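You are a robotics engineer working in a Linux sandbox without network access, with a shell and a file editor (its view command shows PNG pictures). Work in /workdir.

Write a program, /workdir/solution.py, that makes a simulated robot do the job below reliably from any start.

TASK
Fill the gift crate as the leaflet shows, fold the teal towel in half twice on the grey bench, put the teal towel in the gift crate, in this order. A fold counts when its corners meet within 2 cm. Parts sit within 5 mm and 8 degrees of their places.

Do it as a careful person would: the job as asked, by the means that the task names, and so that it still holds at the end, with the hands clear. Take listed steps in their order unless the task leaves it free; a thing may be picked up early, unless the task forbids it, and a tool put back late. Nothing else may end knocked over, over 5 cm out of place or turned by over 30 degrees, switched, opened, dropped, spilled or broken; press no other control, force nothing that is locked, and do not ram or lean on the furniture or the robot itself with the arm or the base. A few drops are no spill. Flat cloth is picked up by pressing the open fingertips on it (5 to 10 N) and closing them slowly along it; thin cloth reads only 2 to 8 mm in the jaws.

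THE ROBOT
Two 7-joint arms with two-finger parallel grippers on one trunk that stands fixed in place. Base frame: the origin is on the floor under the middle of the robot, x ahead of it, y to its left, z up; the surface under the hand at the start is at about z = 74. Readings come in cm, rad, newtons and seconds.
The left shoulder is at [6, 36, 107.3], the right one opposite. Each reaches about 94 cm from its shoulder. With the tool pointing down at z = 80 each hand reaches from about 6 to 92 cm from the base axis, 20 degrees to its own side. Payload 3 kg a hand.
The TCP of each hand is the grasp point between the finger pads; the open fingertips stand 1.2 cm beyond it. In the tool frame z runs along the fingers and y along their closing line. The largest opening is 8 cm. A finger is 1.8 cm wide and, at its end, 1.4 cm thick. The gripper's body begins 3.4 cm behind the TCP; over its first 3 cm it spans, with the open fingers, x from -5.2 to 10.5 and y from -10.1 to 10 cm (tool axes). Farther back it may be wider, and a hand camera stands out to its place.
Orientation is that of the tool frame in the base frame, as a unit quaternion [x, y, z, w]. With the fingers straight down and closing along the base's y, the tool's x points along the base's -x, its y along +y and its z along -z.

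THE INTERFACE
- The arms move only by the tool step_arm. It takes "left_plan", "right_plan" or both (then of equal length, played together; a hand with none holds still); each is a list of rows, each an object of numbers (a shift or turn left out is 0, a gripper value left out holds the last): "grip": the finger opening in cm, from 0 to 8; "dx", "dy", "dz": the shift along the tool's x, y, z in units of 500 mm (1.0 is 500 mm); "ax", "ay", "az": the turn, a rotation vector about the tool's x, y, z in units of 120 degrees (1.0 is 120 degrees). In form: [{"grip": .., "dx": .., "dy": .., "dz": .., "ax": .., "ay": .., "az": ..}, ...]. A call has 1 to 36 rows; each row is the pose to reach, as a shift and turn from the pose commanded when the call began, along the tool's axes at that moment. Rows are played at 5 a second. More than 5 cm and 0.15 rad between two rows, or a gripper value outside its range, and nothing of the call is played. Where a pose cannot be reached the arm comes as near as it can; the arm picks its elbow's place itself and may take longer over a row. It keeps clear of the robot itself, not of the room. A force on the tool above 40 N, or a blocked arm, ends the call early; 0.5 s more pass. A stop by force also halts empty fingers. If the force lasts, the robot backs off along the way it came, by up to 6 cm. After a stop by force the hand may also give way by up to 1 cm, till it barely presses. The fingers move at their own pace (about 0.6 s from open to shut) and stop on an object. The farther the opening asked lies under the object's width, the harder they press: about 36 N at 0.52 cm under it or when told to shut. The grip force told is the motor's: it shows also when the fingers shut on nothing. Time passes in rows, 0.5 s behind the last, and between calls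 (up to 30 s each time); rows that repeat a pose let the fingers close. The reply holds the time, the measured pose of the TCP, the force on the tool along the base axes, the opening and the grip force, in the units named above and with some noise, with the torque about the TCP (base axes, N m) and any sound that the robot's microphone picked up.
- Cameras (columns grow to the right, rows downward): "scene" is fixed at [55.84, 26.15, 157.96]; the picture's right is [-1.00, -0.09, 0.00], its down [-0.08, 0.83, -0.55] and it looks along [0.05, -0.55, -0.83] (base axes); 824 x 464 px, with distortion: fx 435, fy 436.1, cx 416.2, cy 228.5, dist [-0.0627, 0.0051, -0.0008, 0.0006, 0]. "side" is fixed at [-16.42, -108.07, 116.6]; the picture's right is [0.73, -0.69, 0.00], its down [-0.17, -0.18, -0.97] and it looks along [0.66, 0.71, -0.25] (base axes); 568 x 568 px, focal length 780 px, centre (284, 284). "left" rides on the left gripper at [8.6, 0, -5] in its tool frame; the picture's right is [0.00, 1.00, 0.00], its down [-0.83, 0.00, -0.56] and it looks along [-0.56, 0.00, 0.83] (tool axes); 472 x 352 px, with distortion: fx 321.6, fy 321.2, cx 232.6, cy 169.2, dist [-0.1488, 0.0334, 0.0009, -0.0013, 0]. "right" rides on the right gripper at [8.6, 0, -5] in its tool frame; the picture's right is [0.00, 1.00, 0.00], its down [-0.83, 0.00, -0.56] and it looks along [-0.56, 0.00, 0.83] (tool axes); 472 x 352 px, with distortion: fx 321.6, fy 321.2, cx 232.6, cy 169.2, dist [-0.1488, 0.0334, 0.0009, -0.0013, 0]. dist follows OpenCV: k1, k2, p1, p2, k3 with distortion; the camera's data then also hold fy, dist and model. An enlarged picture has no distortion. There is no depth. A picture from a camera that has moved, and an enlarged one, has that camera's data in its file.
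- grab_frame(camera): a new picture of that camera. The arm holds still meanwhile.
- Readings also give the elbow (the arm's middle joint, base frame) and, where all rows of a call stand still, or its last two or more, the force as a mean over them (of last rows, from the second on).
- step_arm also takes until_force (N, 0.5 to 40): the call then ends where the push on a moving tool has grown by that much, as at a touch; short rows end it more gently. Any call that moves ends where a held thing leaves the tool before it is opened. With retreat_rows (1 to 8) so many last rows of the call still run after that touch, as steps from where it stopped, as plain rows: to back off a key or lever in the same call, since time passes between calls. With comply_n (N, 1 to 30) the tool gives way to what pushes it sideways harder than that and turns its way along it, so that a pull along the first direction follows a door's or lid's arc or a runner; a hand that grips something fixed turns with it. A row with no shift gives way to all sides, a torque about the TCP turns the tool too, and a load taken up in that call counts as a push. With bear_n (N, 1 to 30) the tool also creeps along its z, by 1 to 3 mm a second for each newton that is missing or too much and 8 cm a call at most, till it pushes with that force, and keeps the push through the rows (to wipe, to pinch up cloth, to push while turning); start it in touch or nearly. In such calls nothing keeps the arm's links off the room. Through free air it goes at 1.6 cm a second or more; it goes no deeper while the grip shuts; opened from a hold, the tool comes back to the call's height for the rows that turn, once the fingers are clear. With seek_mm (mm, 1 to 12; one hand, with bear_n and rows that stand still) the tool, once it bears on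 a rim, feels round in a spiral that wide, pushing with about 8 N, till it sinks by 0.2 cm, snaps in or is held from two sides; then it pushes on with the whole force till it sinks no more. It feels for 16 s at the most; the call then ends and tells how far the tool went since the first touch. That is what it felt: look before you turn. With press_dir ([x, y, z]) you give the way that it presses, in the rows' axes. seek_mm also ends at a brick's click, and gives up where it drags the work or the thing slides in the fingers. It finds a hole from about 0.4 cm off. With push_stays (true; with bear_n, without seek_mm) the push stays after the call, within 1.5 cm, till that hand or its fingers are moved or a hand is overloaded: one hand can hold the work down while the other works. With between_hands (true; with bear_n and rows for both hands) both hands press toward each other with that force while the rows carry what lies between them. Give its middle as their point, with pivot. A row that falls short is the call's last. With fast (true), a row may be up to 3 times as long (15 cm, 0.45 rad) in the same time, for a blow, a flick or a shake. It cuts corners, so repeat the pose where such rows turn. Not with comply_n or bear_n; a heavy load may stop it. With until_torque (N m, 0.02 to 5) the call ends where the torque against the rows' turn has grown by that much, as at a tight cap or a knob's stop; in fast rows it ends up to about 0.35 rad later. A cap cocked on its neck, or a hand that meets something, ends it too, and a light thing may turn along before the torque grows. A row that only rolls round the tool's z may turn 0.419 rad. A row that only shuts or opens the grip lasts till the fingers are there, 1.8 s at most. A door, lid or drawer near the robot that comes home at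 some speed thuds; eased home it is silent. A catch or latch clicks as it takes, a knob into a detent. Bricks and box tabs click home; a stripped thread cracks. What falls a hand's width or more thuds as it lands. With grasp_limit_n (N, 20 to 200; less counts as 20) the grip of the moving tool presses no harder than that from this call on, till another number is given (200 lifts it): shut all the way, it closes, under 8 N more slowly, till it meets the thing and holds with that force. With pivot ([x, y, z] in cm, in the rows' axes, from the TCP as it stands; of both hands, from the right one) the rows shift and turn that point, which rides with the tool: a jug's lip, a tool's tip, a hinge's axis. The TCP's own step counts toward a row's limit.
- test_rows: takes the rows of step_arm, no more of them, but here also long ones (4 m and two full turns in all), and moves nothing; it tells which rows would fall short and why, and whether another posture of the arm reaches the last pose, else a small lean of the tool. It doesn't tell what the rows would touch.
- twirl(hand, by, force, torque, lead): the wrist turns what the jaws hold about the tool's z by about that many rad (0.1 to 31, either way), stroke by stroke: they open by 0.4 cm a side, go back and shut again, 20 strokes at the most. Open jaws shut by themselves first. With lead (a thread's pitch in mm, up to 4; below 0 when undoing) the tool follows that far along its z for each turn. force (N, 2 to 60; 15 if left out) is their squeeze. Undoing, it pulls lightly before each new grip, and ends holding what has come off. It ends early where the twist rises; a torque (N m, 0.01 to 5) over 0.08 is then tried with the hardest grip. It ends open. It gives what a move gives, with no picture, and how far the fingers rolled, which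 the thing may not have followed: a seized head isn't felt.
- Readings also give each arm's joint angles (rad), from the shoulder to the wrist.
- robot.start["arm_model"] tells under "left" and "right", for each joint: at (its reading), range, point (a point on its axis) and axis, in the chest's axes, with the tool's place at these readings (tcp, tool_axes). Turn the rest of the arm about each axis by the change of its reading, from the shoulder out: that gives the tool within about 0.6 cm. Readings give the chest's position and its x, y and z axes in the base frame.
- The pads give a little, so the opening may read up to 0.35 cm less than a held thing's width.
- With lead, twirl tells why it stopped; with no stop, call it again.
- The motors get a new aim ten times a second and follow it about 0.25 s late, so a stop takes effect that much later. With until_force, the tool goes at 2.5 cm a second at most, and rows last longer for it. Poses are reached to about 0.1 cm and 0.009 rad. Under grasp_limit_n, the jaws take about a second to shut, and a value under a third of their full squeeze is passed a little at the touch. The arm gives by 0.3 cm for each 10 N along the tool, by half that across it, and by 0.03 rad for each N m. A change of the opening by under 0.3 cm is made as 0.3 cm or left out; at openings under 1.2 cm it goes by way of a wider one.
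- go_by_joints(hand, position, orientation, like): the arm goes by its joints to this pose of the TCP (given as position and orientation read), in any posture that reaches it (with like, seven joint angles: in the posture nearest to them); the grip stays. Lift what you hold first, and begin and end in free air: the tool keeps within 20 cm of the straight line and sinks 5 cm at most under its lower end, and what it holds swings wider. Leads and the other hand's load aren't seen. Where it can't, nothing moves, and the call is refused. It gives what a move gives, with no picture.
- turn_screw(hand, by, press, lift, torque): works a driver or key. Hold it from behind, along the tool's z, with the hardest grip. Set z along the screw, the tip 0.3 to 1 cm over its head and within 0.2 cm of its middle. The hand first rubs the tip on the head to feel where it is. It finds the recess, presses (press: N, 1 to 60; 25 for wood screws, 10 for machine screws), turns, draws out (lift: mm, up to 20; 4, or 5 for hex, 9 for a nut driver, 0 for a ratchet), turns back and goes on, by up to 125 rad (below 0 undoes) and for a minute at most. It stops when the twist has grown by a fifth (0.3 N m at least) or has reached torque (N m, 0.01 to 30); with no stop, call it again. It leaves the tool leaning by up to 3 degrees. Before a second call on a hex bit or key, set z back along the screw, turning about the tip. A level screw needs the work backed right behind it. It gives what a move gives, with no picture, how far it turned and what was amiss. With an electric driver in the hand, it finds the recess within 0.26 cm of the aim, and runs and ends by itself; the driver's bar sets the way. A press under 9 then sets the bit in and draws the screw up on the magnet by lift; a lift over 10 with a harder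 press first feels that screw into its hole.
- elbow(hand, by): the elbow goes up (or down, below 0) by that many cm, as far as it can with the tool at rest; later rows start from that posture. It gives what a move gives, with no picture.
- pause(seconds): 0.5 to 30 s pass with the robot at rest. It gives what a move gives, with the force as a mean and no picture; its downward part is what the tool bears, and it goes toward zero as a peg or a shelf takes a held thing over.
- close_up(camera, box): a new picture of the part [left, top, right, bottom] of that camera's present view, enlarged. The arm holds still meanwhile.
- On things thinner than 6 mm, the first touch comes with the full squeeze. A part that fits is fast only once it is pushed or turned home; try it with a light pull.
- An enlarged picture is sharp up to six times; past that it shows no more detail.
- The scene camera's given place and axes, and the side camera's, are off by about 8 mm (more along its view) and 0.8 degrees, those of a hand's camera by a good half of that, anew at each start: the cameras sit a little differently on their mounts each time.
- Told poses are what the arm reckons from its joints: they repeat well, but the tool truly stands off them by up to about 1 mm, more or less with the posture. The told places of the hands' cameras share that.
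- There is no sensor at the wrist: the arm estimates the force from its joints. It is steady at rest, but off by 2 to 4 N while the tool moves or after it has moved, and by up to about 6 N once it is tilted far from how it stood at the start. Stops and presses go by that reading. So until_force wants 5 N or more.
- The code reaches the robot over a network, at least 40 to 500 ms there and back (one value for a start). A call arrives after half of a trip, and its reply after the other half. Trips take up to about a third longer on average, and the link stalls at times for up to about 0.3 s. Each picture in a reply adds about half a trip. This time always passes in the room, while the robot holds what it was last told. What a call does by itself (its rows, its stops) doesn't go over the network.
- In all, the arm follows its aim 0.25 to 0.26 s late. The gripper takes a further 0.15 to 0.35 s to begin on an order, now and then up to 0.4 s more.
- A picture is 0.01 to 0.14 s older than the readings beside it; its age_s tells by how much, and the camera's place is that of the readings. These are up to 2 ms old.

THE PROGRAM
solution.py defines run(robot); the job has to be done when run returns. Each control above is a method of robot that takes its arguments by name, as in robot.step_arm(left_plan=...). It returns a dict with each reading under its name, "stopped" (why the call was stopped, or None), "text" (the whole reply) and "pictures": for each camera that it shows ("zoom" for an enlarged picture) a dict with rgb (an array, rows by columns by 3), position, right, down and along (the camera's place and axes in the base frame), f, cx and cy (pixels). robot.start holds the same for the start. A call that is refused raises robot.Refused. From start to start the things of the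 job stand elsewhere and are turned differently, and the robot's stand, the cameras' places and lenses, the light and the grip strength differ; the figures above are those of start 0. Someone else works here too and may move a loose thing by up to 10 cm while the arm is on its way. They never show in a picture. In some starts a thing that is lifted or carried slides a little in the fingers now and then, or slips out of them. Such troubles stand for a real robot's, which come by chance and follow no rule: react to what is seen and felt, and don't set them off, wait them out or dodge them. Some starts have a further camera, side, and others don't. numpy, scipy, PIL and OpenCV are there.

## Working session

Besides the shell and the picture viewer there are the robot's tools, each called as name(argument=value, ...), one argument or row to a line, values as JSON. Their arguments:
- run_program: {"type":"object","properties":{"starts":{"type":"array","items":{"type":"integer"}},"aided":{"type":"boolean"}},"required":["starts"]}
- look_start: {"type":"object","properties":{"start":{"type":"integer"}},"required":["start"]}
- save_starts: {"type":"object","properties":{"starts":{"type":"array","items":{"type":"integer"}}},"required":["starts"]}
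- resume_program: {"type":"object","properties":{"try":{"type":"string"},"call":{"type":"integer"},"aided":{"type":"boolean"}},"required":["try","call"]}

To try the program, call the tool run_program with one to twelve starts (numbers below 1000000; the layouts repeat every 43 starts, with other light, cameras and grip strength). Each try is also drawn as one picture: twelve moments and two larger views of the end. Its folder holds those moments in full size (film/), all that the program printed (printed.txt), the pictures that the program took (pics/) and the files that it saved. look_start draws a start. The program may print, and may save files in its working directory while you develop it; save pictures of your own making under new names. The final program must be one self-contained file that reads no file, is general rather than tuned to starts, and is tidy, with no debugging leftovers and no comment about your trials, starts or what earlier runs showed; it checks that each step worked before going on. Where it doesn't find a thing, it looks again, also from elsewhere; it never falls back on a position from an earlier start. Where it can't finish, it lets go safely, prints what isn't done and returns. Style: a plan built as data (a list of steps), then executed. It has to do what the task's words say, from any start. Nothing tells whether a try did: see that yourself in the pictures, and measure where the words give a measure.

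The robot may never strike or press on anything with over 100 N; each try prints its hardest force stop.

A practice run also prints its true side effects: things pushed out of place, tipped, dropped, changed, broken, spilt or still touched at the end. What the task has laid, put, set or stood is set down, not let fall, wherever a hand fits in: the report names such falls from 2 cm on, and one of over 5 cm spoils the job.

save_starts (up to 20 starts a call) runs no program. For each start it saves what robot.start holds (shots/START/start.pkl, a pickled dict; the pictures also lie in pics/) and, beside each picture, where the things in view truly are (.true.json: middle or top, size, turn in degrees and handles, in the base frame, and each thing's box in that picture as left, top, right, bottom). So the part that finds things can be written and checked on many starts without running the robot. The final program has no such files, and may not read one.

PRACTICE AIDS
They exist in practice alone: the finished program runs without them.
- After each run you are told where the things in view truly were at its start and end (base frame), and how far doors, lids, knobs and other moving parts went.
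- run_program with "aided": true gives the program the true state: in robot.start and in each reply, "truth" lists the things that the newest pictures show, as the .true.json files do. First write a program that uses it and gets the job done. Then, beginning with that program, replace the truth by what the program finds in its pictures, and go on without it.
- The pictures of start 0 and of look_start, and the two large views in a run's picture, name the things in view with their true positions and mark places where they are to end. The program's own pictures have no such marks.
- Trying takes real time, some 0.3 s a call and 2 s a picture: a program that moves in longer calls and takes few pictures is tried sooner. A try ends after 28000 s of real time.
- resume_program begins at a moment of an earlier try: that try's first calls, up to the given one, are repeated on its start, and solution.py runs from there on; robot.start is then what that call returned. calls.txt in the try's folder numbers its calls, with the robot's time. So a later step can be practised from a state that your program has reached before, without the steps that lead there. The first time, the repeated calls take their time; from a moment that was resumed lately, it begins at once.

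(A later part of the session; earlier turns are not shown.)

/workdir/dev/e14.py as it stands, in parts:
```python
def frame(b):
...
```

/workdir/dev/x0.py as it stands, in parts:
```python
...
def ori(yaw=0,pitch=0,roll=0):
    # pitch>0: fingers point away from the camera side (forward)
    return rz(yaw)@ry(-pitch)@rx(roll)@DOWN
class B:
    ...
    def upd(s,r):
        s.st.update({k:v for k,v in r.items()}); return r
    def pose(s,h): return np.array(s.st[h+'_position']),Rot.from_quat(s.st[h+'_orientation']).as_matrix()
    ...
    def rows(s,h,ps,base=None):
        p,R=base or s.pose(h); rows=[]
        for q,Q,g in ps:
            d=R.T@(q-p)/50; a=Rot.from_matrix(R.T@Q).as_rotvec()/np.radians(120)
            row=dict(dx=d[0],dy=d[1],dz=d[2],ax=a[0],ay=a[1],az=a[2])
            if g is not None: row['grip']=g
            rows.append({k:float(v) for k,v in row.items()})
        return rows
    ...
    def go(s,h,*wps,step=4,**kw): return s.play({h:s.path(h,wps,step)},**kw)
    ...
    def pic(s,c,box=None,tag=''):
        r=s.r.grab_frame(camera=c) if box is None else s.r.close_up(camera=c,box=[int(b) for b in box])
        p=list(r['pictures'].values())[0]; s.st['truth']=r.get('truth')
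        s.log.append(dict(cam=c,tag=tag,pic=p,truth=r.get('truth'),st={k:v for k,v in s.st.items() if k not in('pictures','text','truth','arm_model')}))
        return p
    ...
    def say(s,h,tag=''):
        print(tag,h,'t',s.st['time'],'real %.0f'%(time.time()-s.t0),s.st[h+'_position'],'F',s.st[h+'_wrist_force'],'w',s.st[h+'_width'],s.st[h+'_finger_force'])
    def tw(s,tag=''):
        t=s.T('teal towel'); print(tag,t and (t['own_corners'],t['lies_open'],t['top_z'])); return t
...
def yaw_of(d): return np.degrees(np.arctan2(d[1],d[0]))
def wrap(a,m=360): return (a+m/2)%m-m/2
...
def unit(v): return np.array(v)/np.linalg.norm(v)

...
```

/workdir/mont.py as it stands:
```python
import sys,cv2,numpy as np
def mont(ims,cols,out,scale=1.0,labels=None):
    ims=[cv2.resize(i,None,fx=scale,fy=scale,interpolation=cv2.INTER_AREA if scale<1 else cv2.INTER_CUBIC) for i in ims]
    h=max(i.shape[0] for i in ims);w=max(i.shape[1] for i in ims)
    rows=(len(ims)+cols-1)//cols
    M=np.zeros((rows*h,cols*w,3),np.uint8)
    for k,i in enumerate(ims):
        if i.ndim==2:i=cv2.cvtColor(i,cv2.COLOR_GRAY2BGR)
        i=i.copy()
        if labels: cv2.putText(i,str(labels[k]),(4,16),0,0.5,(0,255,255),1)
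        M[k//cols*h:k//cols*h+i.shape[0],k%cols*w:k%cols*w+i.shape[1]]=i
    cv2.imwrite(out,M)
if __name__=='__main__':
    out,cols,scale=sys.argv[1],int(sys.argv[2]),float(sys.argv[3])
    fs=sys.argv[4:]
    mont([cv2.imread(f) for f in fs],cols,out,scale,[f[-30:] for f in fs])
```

```bash
cd /workdir; ls; ls dev runs; cat dev/x0.py
```

```text
dev
last.sh
mont.py
mp.py
pics
runs
shots
solution.py
start0
tr.py
v
dev:
e1.py
e10.py
e11.py
e12.py
e13.py
e14.py
e2.py
e3.py
e4.py
e5.py
e6.py
e7.py
e8.py
e9.py
x0.py

runs:
004_start1
005_start1
006_start1
007_start1
008_start11
009_start1
010_start11
011_start11
012_start11
013_start11
014_start11
015_start11
016_start11
017_start11
import numpy as np, pickle, cv2, time
from scipy.spatial.transform import Rotation as Rot, Slerp
DOWN=np.diag([-1.,1,-1])
def rz(a): return Rot.from_euler('z',a,degrees=True).as_matrix()
def ry(a): return Rot.from_euler('y',a,degrees=True).as_matrix()
def rx(a): return Rot.from_euler('x',a,degrees=True).as_matrix()
def ori(yaw=0,pitch=0,roll=0):
    # pitch>0: fingers point away from the camera side (forward)
    return rz(yaw)@ry(-pitch)@rx(roll)@DOWN
class B:
    def __init__(s,robot):
        s.r=robot; s.st=dict(robot.start); s.log=[]; s.t0=time.time()
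    def upd(s,r):
        s.st.update({k:v for k,v in r.items()}); return r
    def pose(s,h): return np.array(s.st[h+'_position']),Rot.from_quat(s.st[h+'_orientation']).as_matrix()
    def path(s,h,wps,step,astep=0.13):
        p,R=s.pose(h); out=[]
        for w in wps:
            q=np.array(w[0],float); Q=R if w[1] is None else w[1]
            rv=Rot.from_matrix(R.T@Q).as_rotvec()
            n=int(max(1,np.ceil(np.linalg.norm(q-p)/step),np.ceil(np.linalg.norm(rv)/astep)))
            for i in range(1,n+1): out.append((p+(q-p)*i/n,R@Rot.from_rotvec(rv*i/n).as_matrix(),w[2] if len(w)>2 else None))
            p,R=q,Q
        return out
    def rows(s,h,ps,base=None):
        p,R=base or s.pose(h); rows=[]
        for q,Q,g in ps:
            d=R.T@(q-p)/50; a=Rot.from_matrix(R.T@Q).as_rotvec()/np.radians(120)
            row=dict(dx=d[0],dy=d[1],dz=d[2],ax=a[0],ay=a[1],az=a[2])
            if g is not None: row['grip']=g
            rows.append({k:float(v) for k,v in row.items()})
        return rows
    def play(s,P,**kw):
        n=max(len(v) for v in P.values())
        base={h:s.pose(h) for h in P}
        for i in range(0,n,36):
            a={}
            for h,v in P.items():
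                v=v+[v[-1]]*(n-len(v)); ch=v[i:i+36]
                a[h+'_plan']=s.rows(h,ch,base[h]); base[h]=ch[-1][:2]
            r=s.upd(s.r.step_arm(**a,**kw))
            extra=[l for l in r['text'].split('\n') if not l.startswith(('time','left_','right_','chest','left joints','right joints','stopped'))]
            if extra: print('  !!',extra)
            if r['stopped']:
                if 'as much' not in r['stopped']: print('STOP',r['stopped'][:150])
                break
        return r
    def go(s,h,*wps,step=4,**kw): return s.play({h:s.path(h,wps,step)},**kw)
    def grip(s,h,g,n=1,**kw):
        w=s.st[h+'_width']
        return s.upd(s.r.step_arm(**{h+'_plan':[{'grip':float(np.clip(w+(g-w)*(i+1)/n,0,8))} for i in range(n)]},**kw))
    def pic(s,c,box=None,tag=''):
        r=s.r.grab_frame(camera=c) if box is None else s.r.close_up(camera=c,box=[int(b) for b in box])
        p=list(r['pictures'].values())[0]; s.st['truth']=r.get('truth')
        s.log.append(dict(cam=c,tag=tag,pic=p,truth=r.get('truth'),st={k:v for k,v in s.st.items() if k not in('pictures','text','truth','arm_model')}))
        return p
    def T(s,n):
        for t in s.st.get('truth') or []:
            if t['name']==n and 'top' not in t: return t
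    def say(s,h,tag=''):
        print(tag,h,'t',s.st['time'],'real %.0f'%(time.time()-s.t0),s.st[h+'_position'],'F',s.st[h+'_wrist_force'],'w',s.st[h+'_width'],s.st[h+'_finger_force'])
    def tw(s,tag=''):
        t=s.T('teal towel'); print(tag,t and (t['own_corners'],t['lies_open'],t['top_z'])); return t
    def save(s): pickle.dump(s.log,open('log.pkl','wb'))
def proj(p,X):
    d=np.atleast_2d(X)-p['position']; z=d@p['along']; x=d@p['right']/z; y=d@p['down']/z
    if 'dist' in p:
        r2=x*x+y*y; k=1+p['dist'][0]*r2+p['dist'][1]*r2*r2; x=x*k; y=y*k
    return np.c_[p['cx']+p['f']*x,p['cy']+p['f']*y]
def yaw_of(d): return np.degrees(np.arctan2(d[1],d[0]))
def wrap(a,m=360): return (a+m/2)%m-m/2
def pinch(b,h,g,yaw,op=3.0,F=6,n=6,z0=78):
    o=ori(yaw)
    b.go(h,([g[0],g[1],84],o,op),([g[0],g[1],z0],o))
    b.go(h,([g[0],g[1],74.3],o),until_force=5,step=0.5)
    z=b.st[h+'_position'][2]
    r=b.upd(b.r.step_arm(**{h+'_plan':[{'grip':op}]*2+[{'grip':op-op*i/n} for i in range(1,n+1)]+[{'grip':0}]*2},bear_n=F))
    b.say(h,'pinch z%.2f'%z)
def top(b,x,y,h='left',z=108,tag='top'):
    p,_=b.pose(h)
    b.go(h,([p[0],p[1],max(p[2],88)],None),([x+2,y,z],ori(0,-20),8)); b.pic(h,tag=tag); return b.T('teal towel') if tag=='t' else b.tw(tag)
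def both(b,L,R,step=3,**kw):
    # L,R: equal-length waypoint lists; synchronised
    P={'left':[],'right':[]}; cur={h:b.pose(h) for h in P}
    for wl,wr in zip(L,R):
        n=1
        for h,w in (('left',wl),('right',wr)):
            p,Q=cur[h]; T=Q if w[1] is None else w[1]
            n=max(n,int(np.ceil(np.linalg.norm(np.array(w[0])-p)/step)),int(np.ceil(Rot.from_matrix(Q.T@T).magnitude()/0.13)))
        for h,w in (('left',wl),('right',wr)):
            p,Q=cur[h]; T=Q if w[1] is None else w[1]; q=np.array(w[0],float); rv=Rot.from_matrix(Q.T@T).as_rotvec()
            for i in range(1,n+1): P[h].append((p+(q-p)*i/n,Q@Rot.from_rotvec(rv*i/n).as_matrix(),w[2] if len(w)>2 else None))
            cur[h]=(q,T)
    return b.play(P,**kw)
def unit(v): return np.array(v)/np.linalg.norm(v)

RES=0.15
def ortho(p,c,half=30,z=74.3):
    a=np.arange(-half,half,RES); X,Y=np.meshgrid(c[0]+a,c[1]+a,indexing='ij')
    u=proj(p,np.c_[X.ravel(),Y.ravel(),np.full(X.size,z)]).astype(np.float32).reshape(*X.shape,2)
    return cv2.remap(p['rgb'],u[...,0],u[...,1],cv2.INTER_LINEAR),np.array(c[:2])-half
def outline(b,c):
    im,o=ortho(b.log[-1]['pic'],c); f=cv2.GaussianBlur(im,(0,0),1).astype(float)+3
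    m=((np.log(f[...,1]/f[...,0])>0.4)&(np.log(f[...,2]/f[...,0])>0.4)).astype(np.uint8)
    cs=max(cv2.findContours(m,cv2.RETR_EXTERNAL,cv2.CHAIN_APPROX_NONE)[0],key=cv2.contourArea)
    P=cv2.approxPolyDP(cs,0.7/RES,True)[:,0,::-1]*RES+o
    print('area',round(cv2.contourArea(cs)*RES**2),np.round(P,1).tolist())
    return P
def hang_lay(b,h,g,yaw,start,end,L,yend=None,op=4,z0=78):
    pinch(b,h,g,yaw,op=op,z0=z0)
    start=np.array(start,float); end=np.array(end,float); d=unit(end-start)
    o=ori(wrap(yaw_of(d),180) if yend is None else yend)
    b.go(h,([*g,82],None),([*(g+start)/2,100],None),([*start,76+L+4],o),step=3); b.upd(b.r.pause(seconds=1)); b.say(h); b.pic('scene'); b.tw('hang')
    b.go(h,([*(start+d*2),75+L],None),([*(start*.4+end*.6),86],None),([*(end-d*4),78.5],None),([*end,76.5],None),step=2)
    b.grip(h,3)

def stretch(b,mid,ax,w,z,OL=None,OR=None):
    mid=np.array(mid,float); ax=np.array(ax,float)
    def at(w): both(b,[([*(mid+ax*w/2),z],OL)]*3,[([*(mid-ax*w/2),z],OR)]*3); return (np.array(b.st['right_wrist_force'][:2])-b.st['left_wrist_force'][:2])@ax/2
    f0=at(w); L=[]
    while w<30:
        w+=1.2; f=at(w)-f0; L.append((round(w,1),round(float(f),1)))
        if f>3.5: break
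    print('stretch',round(f0,1),L); w-=f/2.0-0.3; at(w); return w
def lay(b,mid,ax,w,d,L,travel):
    mid=np.array(mid,float); ax=np.array(ax,float); d=np.array(d,float)
    pr=[(0,75+L+3),(1,75+L-1),(travel*.6,75+L*.38),(travel*.87,79),(travel,76.3)]
    both(b,[([*(mid+ax*w/2+d*s),z],None) for s,z in pr],[([*(mid-ax*w/2+d*s),z],None) for s,z in pr],step=2)
    b.tw('laid')
    b.upd(b.r.step_arm(left_plan=[{'grip':3}]*3,right_plan=[{'grip':3}]*3))
    pl,_=b.pose('left');pr,_=b.pose('right')
    both(b,[(pl+[0,0,14],None)],[(pr+[0,0,14],None)]); b.go('right',([45,-25,100],ori(0)))
def pinch2(b,gl,gr,OL,OR,op=5,F=9,n=8):
    both(b,[([*gl,86],OL,op),([*gl,77],OL),([*gl,75.9],OL)],[([*gr,86],OR,op),([*gr,77],OR),([*gr,75.9],OR)])
    rows=[{'grip':op}]*3+[{'grip':op-op*i/n} for i in range(1,n+1)]+[{'grip':0}]*2
    r=b.upd(b.r.step_arm(left_plan=rows,right_plan=rows,bear_n=F)); b.say('left');b.say('right')
```

```bash
cd /workdir; cat dev/e14.py; cat dev/e13.py; cat dev/e11.py; cat mp.py tr.py
```

```text
def frame(b):
    t=b.T('teal towel'); top(b,t['centre'][0]+3,t['centre'][1],z=96,tag='t'); t=b.T('teal towel'); C=np.array(t['own_corners'])
    im,o=ortho(b.log[-1]['pic'],t['centre'],z=76); f=cv2.GaussianBlur(im,(0,0),1).astype(float)+3
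    m=((np.log(f[...,1]/f[...,0])>0.4)&(np.log(f[...,2]/f[...,0])>0.4)).astype(np.uint8)
    cs=max(cv2.findContours(m,cv2.RETR_EXTERNAL,cv2.CHAIN_APPROX_NONE)[0],key=cv2.contourArea)
    Q=cv2.boxPoints(cv2.minAreaRect(cs))[:,::-1]*RES+o
    i=np.argmin(np.linalg.norm(Q-C[3,:2],axis=1)); a,c=Q[(i+1)%4]-Q[i],Q[i-1]-Q[i]
    if a[0]*c[1]-a[1]*c[0]<0: a,c=c,a
    D=C[:,None,:2]-C[None,:,:2]
    print('  rel',np.round((C[:3,:2]-C[3,:2])@np.c_[unit(a),unit(c)],1).tolist(),'z',C[:,2],'max %.1f'%np.linalg.norm(D,axis=2).max(),'size',np.round([np.linalg.norm(a),np.linalg.norm(c)],1))
    return Q[i],a,c   # corner, toward spine, toward first fold
def carry(b,g,out,op,roll,z0,F=9,along=False,dz=0):
    yaw=yaw_of(out)-90; sg=1
    if abs(wrap(yaw))>100: yaw-=180; sg=-1
    yaw=wrap(yaw)
    o=ori(yaw,0,-roll*sg)
    b.go('left',([*g,86],o,op),([*g,z0+1.5],o),([*g,z0],o))
    b.upd(b.r.step_arm(left_plan=[{'grip':op}]*3+[{'grip':op-op*j/10} for j in range(1,11)]+[{'grip':0}]*2,bear_n=F)); b.say('left'); b.pic('left')
    b.go('left',([*(g-out*2),82],o),([*(g-out*9),96],ori(yaw)),step=2); b.upd(b.r.pause(seconds=1)); b.pic('scene',[400,20,620,160]); b.tw('hang')
    b.go('left',([*(g-out*9),89],None),([*(g-out*6),83],o),([*(g-out*2),79.5],o),([*(g-out),z0+0.5],o),step=1.5)
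    b.grip('left',min(8,op+1),7)
def run(robot):
    b=B(robot); b.go('right',([40,-45,105],ori(0))); b.pic('left')
    for v in VAR:
        p,a,c=frame(b); ea,ec=unit(a),unit(c); print(v)
        if v[0]=='spine': carry(b,p+a+c/2-ea*v[1],ea,*v[2:])
        if v[0]=='side': carry(b,p+c+a/2-ec*v[1],ec,*v[2:])
        if v[0]=='open': carry(b,p+a/2+ec*v[1],-ec,*v[2:])
        if v[0]=='end': carry(b,p+c/2+ea*v[1],-ea,*v[2:])
    frame(b)
VAR=[('side',1.5,5,20,76.8),('spine',1.0,6,26,77.2),('spine',2.5,6,10,77.0)]
def run(robot):
    b=B(robot); x0=39; yc=13
    roll,op,ins=9,4.5,1.7
    t=top(b,x0+22,yc,z=106,tag='t'); C=np.array(t['own_corners'])[:,:2]
    ax=unit(C[2]-C[3]); n=np.array([ax[1],-ax[0]]); depth=13.4
    g=(C[1]+C[2])/2-n*(depth/2-1.0)-ax*ins; o=ori(yaw_of(n),0,-roll)
    b.go('left',([*g,86],o,op),([*g,77.5],o),([*g,76.5],o))
    b.upd(robot.step_arm(left_plan=[{'grip':op}]*3+[{'grip':op-op*j/8} for j in range(1,9)]+[{'grip':0}]*2,bear_n=9)); b.say('left',(roll,op,ins)); b.pic('left')
    t=b.tw('pinched2'); C=np.array(t['own_corners'])[:,:2]
    e=(C[0]+C[3])/2-n*(depth/2-1.0)+ax*4.0
    pr=[(0,78),(.15,82.5),(.5,87.5),(.8,84)]
    b.go('left',*[([*(g+(e-g)*s),z],ori(yaw_of(n),0,20*s)) for s,z in pr],step=2); b.pic('left'); t=b.tw('mid2'); b.pic('scene',[380,60,600,200]); b.say('left')
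    C=np.array(t['own_corners'])[:,:2];e=(C[0]+C[3])/2-n*(depth/2-1.0)+ax*4.0
    b.go('left',([*(e+ax),80.5],None),([*e,77.8],None),step=1.5); b.pic('left'); b.tw('down'); b.say('left')
    rows=[{'grip':g} for g in (1,2,3,4,5,5)]
    b.upd(robot.step_arm(left_plan=rows)); b.pic('left'); b.go('left',([*e,88],None),step=2)
    t=top(b,x0+22,yc-7,z=96); b.pic('scene',[380,60,600,200]); P=outline(b,[61,10]); C=np.array(t['own_corners'])[:,:2]
    s=((P-C[3])@ax).max(); print('len',s)
    op=6; g=C[3]+ax*(s-2.5)-n*depth/2; o=ori(yaw_of(n),0,-10)
    b.go('left',([*g,86],o,op),([*g,78.5],o),([*g,77.5],o))
    b.upd(robot.step_arm(left_plan=[{'grip':op}]*3+[{'grip':op-op*j/8} for j in range(1,9)]+[{'grip':0}]*2,bear_n=9)); b.say('left','spine'); b.pic('left'); b.tw()
    o=ori(yaw_of(n))
    b.go('left',([*(g-ax*2),82],o),([*(g-ax*8),96],o),step=2); b.pic('left'); b.pic('side');b.tw('hang'); b.say('left')
    c=np.array([53.6,-19.5]); o=ori(0)
    b.go('left',([*(c+[0,-5]),96],o),step=3); b.tw('hang')
    b.go('left',([*(c+[0,-5]),88],o),([*(c+[0,-2]),83],o),([*(c+[0,2]),79.5],o),([*(c+[0,3.5]),78],o),step=1.5); b.pic('left'); b.tw('in'); b.say('left')
    b.upd(robot.step_arm(left_plan=rows)); b.go('left',([*(c+[0,3.5]),90],None),step=2)
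    t=top(b,*c,z=96); b.pic('scene',[340,160,560,300])
def run(robot):
    b=B(robot); x0=39; yc=13; b.pic('left'); t=b.tw(); C=np.array(t['own_corners'])[:,:2]
    ax=unit(C[2]-C[3]); n=unit(C[2]+C[3]-C[0]-C[1])
    gl=C[1]+(n*2-ax*2.2); gr=C[0]+(n*2+ax*2.2)
    o=ori(yaw_of(-ax))
    b.go('left',([*gl,90],o)); b.go('right',([*gr,90],o))
    pinch2(b,gl,gr,o,o); b.pic('left'); t=b.tw('pinched'); C=np.array(t['own_corners'])[:,:2]
    el=C[2]-n*4.5-ax*2.2; er=C[3]-n*4.5+ax*2.2
    pr=[(0,78),(.15,82),(.5,86.5),(.8,83)]
    both(b,[([*(gl+(el-gl)*s),z],None) for s,z in pr],[([*(gr+(er-gr)*s),z],None) for s,z in pr],step=2); b.pic('left'); b.pic('right'); t=b.tw('mid'); C=np.array(t['own_corners'])[:,:2]
    el=C[2]-n*4.5-ax*2.2; er=C[3]-n*4.5+ax*2.2
    both(b,[([*(el-n),79],None),([*el,76.8],None)],[([*(er-n),79],None),([*er,76.8],None)],step=1.5); b.pic('left'); b.tw('down'); b.say('left'); b.say('right')
    rows=[{'grip':g} for g in (1,2,3,4,5,5)]
    b.upd(robot.step_arm(left_plan=rows,right_plan=rows)); b.pic('left'); b.tw('open')
    both(b,[([*el,80],None),([*el,90],None)],[([*er,80],None),([*er,90],None)],step=2); b.go('right',([45,-25,100],ori(0)))
    t=top(b,x0+22,yc,z=106); outline(b,[x0+18,yc]); b.pic('scene')
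    C=np.array(t['own_corners'])[:,:2]; P=outline(b,[x0+18,yc])
    # second fold: left short edge onto the right one
    ax=unit(C[2]-C[3]); n=np.array([ax[1],-ax[0]]); depth=((C[2]-P)@n).max(); print('depth',depth)
    g=(C[1]+C[2])/2-n*depth/2-ax*2; o=ori(yaw_of(n))
    b.go('left',([*g,86],o,5),([*g,77],o),([*g,76.4],o))
    b.upd(robot.step_arm(left_plan=[{'grip':5}]*3+[{'grip':5-5*j/8} for j in range(1,9)]+[{'grip':0}]*2,bear_n=9)); b.say('left'); b.pic('left'); t=b.tw('pinched2'); C=np.array(t['own_corners'])[:,:2]
    e=(C[0]+C[3])/2-n*depth/2+ax*4.5
    b.go('left',*[([*(g+(e-g)*s),z],None) for s,z in pr],step=2); b.pic('left'); t=b.tw('mid2'); b.pic('scene'); b.say('left')
    b.go('left',([*(e+ax),80],None),([*e,77.6],None),step=1.5); b.pic('left'); b.tw('down')
    b.upd(robot.step_arm(left_plan=rows)); b.go('left',([*e,88],None),step=2)
    t=top(b,x0+22,yc-7,z=96); b.pic('scene')
    b.save()
import sys,glob,cv2,os
from mont import mont
# mp.py [run prefix or -] cols height indices...
run=sorted(glob.glob('/workdir/runs/*'))[-1] if sys.argv[1]=='-' else glob.glob('/workdir/runs/'+sys.argv[1]+'*')[0]
cols,H=int(sys.argv[2]),int(sys.argv[3])
fs=sorted(glob.glob(run+'/pics/*.png'),key=lambda f:(int(os.path.basename(f).split('_')[0]),f))
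fs=[f for f in fs if not os.path.basename(f).startswith('000_')]
sel=[]
for a in sys.argv[4:] or [':']:
    sel+= eval('fs[%s]'%a) if ':' in a else [fs[int(a)]]
ims=[]
for f in sel:
    i=cv2.imread(f); s=min(H/i.shape[0],H*1.35/i.shape[1]); ims.append(cv2.resize(i,None,fx=s,fy=s,interpolation=cv2.INTER_AREA))
mont(ims,cols,'/workdir/v/a.png',1,[os.path.basename(f)[:-4] for f in sel]); print(run,len(fs))
import json,pickle,numpy as np
def load(s):
    d=pickle.load(open(f'/workdir/shots/{s}/start.pkl','rb'))
    T={}
    for c in d['pictures']:
        for t in json.load(open(f'/workdir/shots/{s}/pics/000_{c}.true.json'))['things']:
            T[t['name']+('_top' if 'top' in t else '')]=t
    return d,T
```

resume_program(
  try="017_start11",
  call=162,
  aided=true,
)

```text
start 11: the program ran to its end; ended at 410 s after 34 calls; force stops 0; side effects: none; picture: runs/018_start11/film.png
truly, at the start (base frame, cm): gift crate middle [60.1, -19.5, 76.5], turned -90.0 degrees; small shampoo bottle middle [62.9, -42.7, 78.8], turned -90.0 degrees; small body wash bottle middle [68.6, -39.5, 78.8], turned -90.0 degrees; small lotion bottle middle [62.9, -36.3, 78.8], turned -90.0 degrees; hand cream jar middle [40.1, -37.6, 76.2], turned -62.0 degrees; guest soap carton middle [57.2, -39.5, 77.5], turned -90.0 degrees; lip balm middle [52.0, -41.2, 77.7], turned 98.0 degrees; scent roller middle [52.0, -35.3, 78.4], turned -90.0 degrees; nail brush carton middle [46.3, -47.9, 76.6], turned -13.0 degrees; gift card middle [73.9, -39.5, 78.9], turned -90.0 degrees; teal towel middle [59.9, 5.2, 76.1], its own corners [[54.9, -0.2, 75.9], [56.9, 8.3, 74.2], [52.3, 4.7, 74.3], [72.3, -1.6, 74.4]], 24% lying open; grey bench top [78.5, -33.5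, 74.0], turned -90.0 degrees; gift crate top [53.6, -19.5, 74.6], turned -90.0 degrees; toiletries holder middle [59.1, -39.5, 75.7], turned -90.0 degrees
truly, at the end (base frame, cm): gift crate middle [60.1, -19.5, 76.5], turned -90.0 degrees; small shampoo bottle middle [62.9, -42.7, 78.8], turned -90.0 degrees; small body wash bottle middle [68.6, -39.5, 78.8], turned -90.0 degrees; small lotion bottle middle [62.9, -36.3, 78.8], turned -90.0 degrees; hand cream jar middle [40.1, -37.6, 76.2], turned -62.0 degrees; guest soap carton middle [57.2, -39.5, 77.5], turned -90.0 degrees; lip balm middle [52.0, -41.2, 77.7], turned 98.0 degrees; scent roller middle [52.0, -35.3, 78.4], turned -90.0 degrees; nail brush carton middle [46.3, -47.9, 76.6], turned -13.0 degrees; gift card middle [73.9, -39.5, 78.9], turned -90.0 degrees; teal towel middle [64.4, 10.3, 75.7], its own corners [[68.3, 10.1, 74.6], [64.1, 0.3, 74.7], [63.6, -0.8, 75.2], [71.1, 8.5, 74.3]], 32% lying open; grey bench top [78.5, -33.5, 74.0], turned -90.0 degrees; gift crate top [53.6, -19.5, 74.6], turned -90.0 degrees; toiletries holder middle [59.1, -39.5, 75.7], turned -90.0 degrees
  rel [[0.3, 0.3], [-0.7, 0.3], [1.1, 0.5]] z [74.9 75.8 76.3 74.3] max 1.8 size [14.8 14. ]
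('side', 1.5, 5, 20, 76.8)
 left t 345.0 real 30 [56.55, 9.04, 76.21] F [-0.6, 0.9, 9.8] w 0.64 10.4
hang ([[67.3, 4.2, 74.8], [65.4, 4.4, 78.0], [67.0, 4.7, 83.6], [67.4, 4.4, 74.3]], 0.11, 95.8)
  rel [[0.0, 0.2], [1.0, 2.1], [-1.2, 1.9]] z [74.9 74.3 74.8 74.3] max 2.3 size [14.4 18.5]
('spine', 1.0, 6, 26, 77.2)
 left t 371.9 real 84 [60.39, 13.94, 76.0] F [-0.6, 1.5, 9.3] w 0.88 16.1
hang ([[68.5, 9.0, 75.9], [61.8, 3.4, 80.1], [61.0, 2.1, 81.0], [69.2, 9.4, 76.5]], 0.16, 96.9)
  rel [[-0.2, 0.7], [-2.3, 9.1], [-4.2, 11.7]] z [74.4 74.4 74.3 74.4] max 12.5 size [13.7 19.9]
('spine', 2.5, 6, 10, 77.0)
 left t 396.8 real 132 [62.02, 13.74, 76.5] F [0.5, -2.6, 10.2] w 1.13 32.1
hang ([[68.5, 9.6, 82.8], [64.5, 2.4, 81.5], [64.2, 1.7, 81.6], [70.9, 8.5, 83.2]], 0.16, 98.9)
  rel [[3.0, 1.1], [-1.9, 10.6], [-2.4, 11.7]] z [74.6 74.7 75.2 74.3] max 11.9 size [14.1 20.1]
```

```bash
cd /workdir; python mp.py 018 4 300 -16:
```

```text
/workdir/runs/018_start11 12
```

View /workdir/v/a.png

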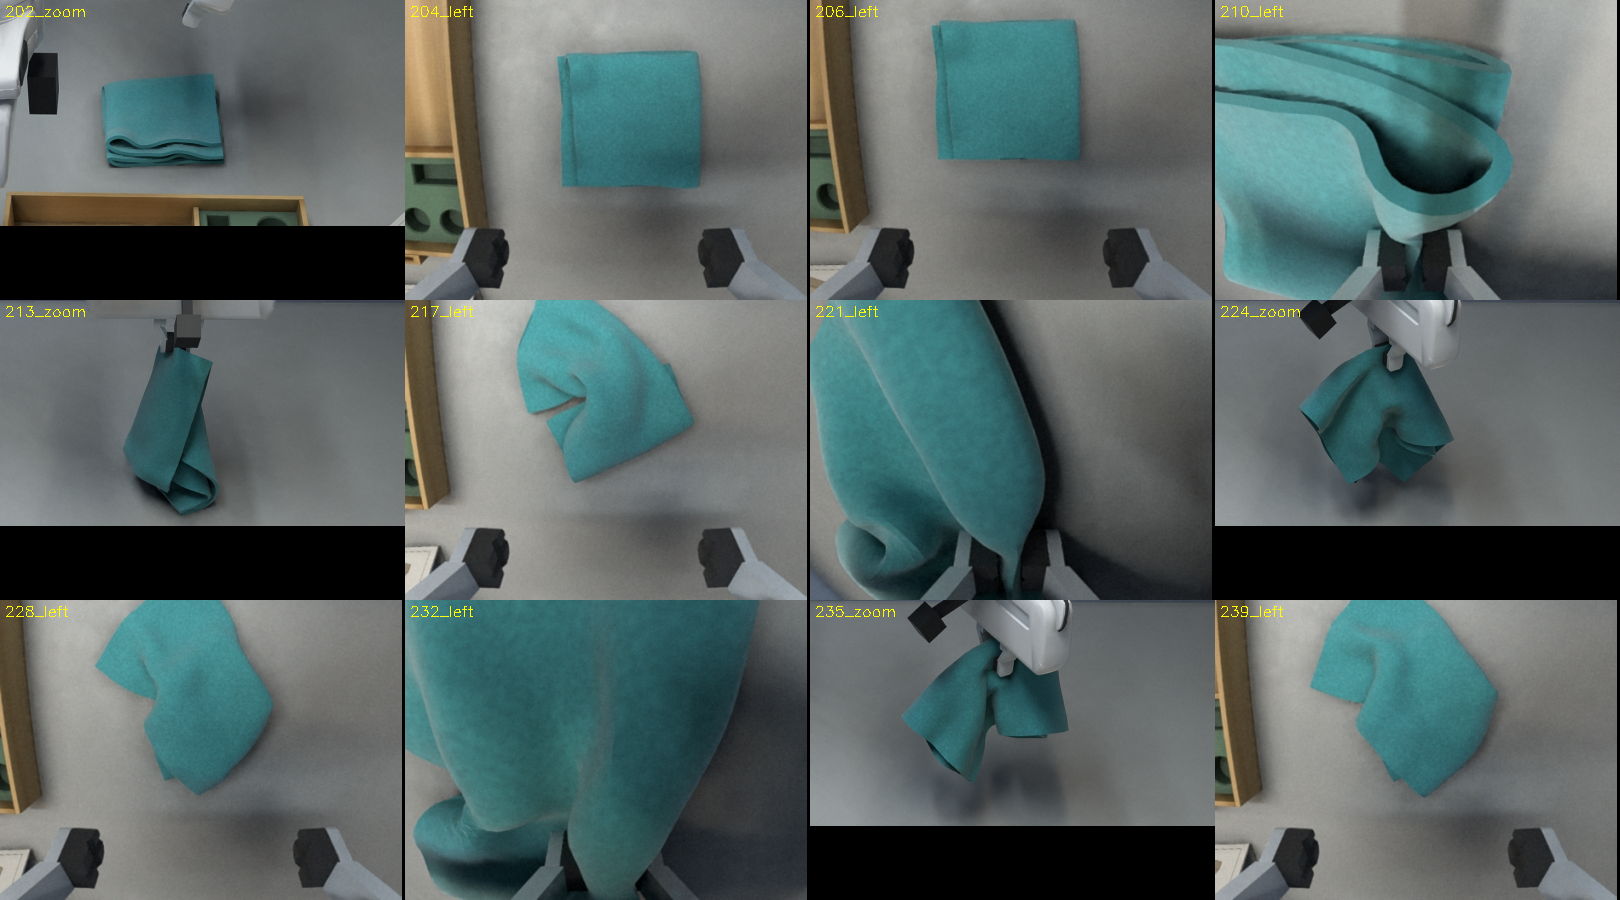

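```bash
cd /workdir
python - <<'E'
s=open('/workdir/dev/e14.py').read()
fr=s[:s.index('def carry')]
open('/workdir/dev/x1.py','w').write(fr+'''
def scoop_poses(pin,out,zt,op,r0,r1,n=10,gend=0,yawref=0):
    yaw=yaw_of(out)-90; sg=1
    if abs(wrap(yaw-yawref))>95: yaw-=180; sg=-1
    yaw=wrap(yaw); P=[]
    for j in range(n+1):
        g=op+(gend-op)*j/n; R=ori(yaw,0,-sg*(r0+(r1-r0)*min(1,j/n*op/(op-1.5))))
        P.append((np.array([*pin,zt])-R@[0,-sg*max(g,1.0)/2,1.2],R,g))
    return P,yaw,sg
def scoop(b,h,pin,out,zt,op,r0,r1,F=9,n=12):
    P,yaw,sg=scoop_poses(pin,out,zt,op,r0,r1,n)
    p,o,_=P[0]
    b.go(h,(p+[0,0,9],o,op),(p+[0,0,2],o),(p+[0,0,.5],o))
    b.upd(b.r.step_arm(**{h+'_plan':[{'grip':op}]*4},bear_n=F)); b.say(h,'pressed'); b.pic(h)
    base=P[0][:2]
    b.upd(b.r.step_arm(**{h+'_plan':b.rows(h,P+[P[-1]]*2,base)},bear_n=F)); b.say(h,'shut'); b.pic(h)
    return P,yaw,sg
''')
E
cat > dev/e15.py <<'E'
def carry(b,pin,out,op,r0,r1):
    P,yaw,sg=scoop(b,'left',pin,out,75.5,op,r0,r1); b.tw('pinched'); b.pic('scene',[400,60,600,180])
    g=b.pose('left')[0][:2]; z=b.pose('left')[0][2]; o=P[-1][1]
    b.go('left',([*(g-out*0),81],o),([*(g-out*4),88],o),([*(g-out*5),94],ori(yaw)),step=2); b.upd(b.r.pause(seconds=1)); b.pic('scene',[400,20,620,160]); b.tw('hang')
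    b.go('left',([*(g-out*6),89],None),([*(g-out*4),84],o),([*(g-out*1),80],o),([*(g),z+0.5],o),step=1.5); b.tw('down'); b.pic('scene',[400,60,600,180])
    b.upd(b.r.step_arm(left_plan=b.rows('left',P[::-1],P[-1][:2])))
def run(robot):
    b=B(robot); b.go('right',([40,-45,105],ori(0))); b.pic('left')
    for v in VAR:
        p,a,c=frame(b); ea,ec=unit(a),unit(c); print(v)
        if v[0]=='spine': carry(b,p+a+c/2-ea*v[1],ea,*v[2:])
        if v[0]=='side': carry(b,p+c+a/2-ec*v[1],ec,*v[2:])
        if v[0]=='open': carry(b,p+a/2+ec*v[1],-ec,*v[2:])
        if v[0]=='end': carry(b,p+c/2+ea*v[1],-ea,*v[2:])
    frame(b)
VAR=[('spine',4.5,6.5,10,20)]
E
cat dev/x0.py dev/x1.py dev/e15.py > solution.py
```

```text
(no output)
```

resume_program(
  try="017_start11",
  call=162,
  aided=true,
)

```text
start 11: the program ran to its end; ended at 352 s after 18 calls; force stops 0; side effects: none; picture: runs/019_start11/film.png
truly, at the start (base frame, cm): gift crate middle [60.1, -19.5, 76.5], turned -90.0 degrees; small shampoo bottle middle [62.9, -42.7, 78.8], turned -90.0 degrees; small body wash bottle middle [68.6, -39.5, 78.8], turned -90.0 degrees; small lotion bottle middle [62.9, -36.3, 78.8], turned -90.0 degrees; hand cream jar middle [40.1, -37.6, 76.2], turned -62.0 degrees; guest soap carton middle [57.2, -39.5, 77.5], turned -90.0 degrees; lip balm middle [52.0, -41.2, 77.7], turned 98.0 degrees; scent roller middle [52.0, -35.3, 78.4], turned -90.0 degrees; nail brush carton middle [46.3, -47.9, 76.6], turned -13.0 degrees; gift card middle [73.9, -39.5, 78.9], turned -90.0 degrees; teal towel middle [59.9, 5.2, 76.1], its own corners [[54.9, -0.2, 75.9], [56.9, 8.3, 74.2], [52.3, 4.7, 74.3], [72.3, -1.6, 74.4]], 24% lying open; grey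 bench top [78.5, -33.5, 74.0], turned -90.0 degrees; gift crate top [53.6, -19.5, 74.6], turned -90.0 degrees; toiletries holder middle [59.1, -39.5, 75.7], turned -90.0 degrees
truly, at the end (base frame, cm): gift crate middle [60.1, -19.5, 76.5], turned -90.0 degrees; small shampoo bottle middle [62.9, -42.7, 78.8], turned -90.0 degrees; small body wash bottle middle [68.6, -39.5, 78.8], turned -90.0 degrees; small lotion bottle middle [62.9, -36.3, 78.8], turned -90.0 degrees; hand cream jar middle [40.1, -37.6, 76.2], turned -62.0 degrees; guest soap carton middle [57.2, -39.5, 77.5], turned -90.0 degrees; lip balm middle [52.0, -41.2, 77.7], turned 98.0 degrees; scent roller middle [52.0, -35.3, 78.4], turned -90.0 degrees; nail brush carton middle [46.3, -47.9, 76.6], turned -13.0 degrees; gift card middle [73.9, -39.5, 78.9], turned -90.0 degrees; teal towel middle [61.1, 10.5, 75.9], its own corners [[69.0, 7.3, 74.3], [68.4, 4.4, 74.4], [68.6, 4.5, 75.0], [65.3, 11.2, 74.2]], 22% lying open; grey bench top [78.5, -33.5, 74.0], turned -90.0 degrees; gift crate top [53.6, -19.5, 74.6], turned -90.0 degrees; toiletries holder middle [59.1, -39.5, 75.7], turned -90.0 degrees
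  rel [[0.3, 0.3], [-0.7, 0.3], [1.1, 0.5]] z [74.9 75.8 76.3 74.3] max 1.8 size [14.7 13.8]
('spine', 4.5, 6.5, 10, 20)
pressed left t 335.1 real 6 [61.67, 15.15, 76.03] F [0.6, 0.8, 5.7] w 6.48 0.1
shut left t 338.7 real 16 [61.79, 12.6, 76.1] F [2.7, 2.0, 8.1] w 1.47 29.7
pinched ([[68.5, 2.5, 74.9], [68.4, 1.4, 75.8], [68.2, 3.3, 76.3], [68.7, 2.2, 74.3]], 0.22, 78.3)
hang ([[67.6, 9.6, 81.9], [68.5, 6.1, 81.8], [68.5, 6.1, 84.1], [64.3, 11.6, 80.3]], 0.12, 95.6)
down ([[69.2, 7.2, 74.3], [68.6, 4.1, 75.0], [68.7, 5.5, 75.5], [65.5, 11.0, 74.2]], 0.2, 79.2)
  rel [[-3.4, 4.1], [-2.7, 7.0], [-2.9, 6.9]] z [74.3 74.4 75.  74.2] max 7.5 size [14.  13.3]
```

```bash
cd /workdir; python mp.py - 4 300 -8:
```

```text
/workdir/runs/019_start11 9
```

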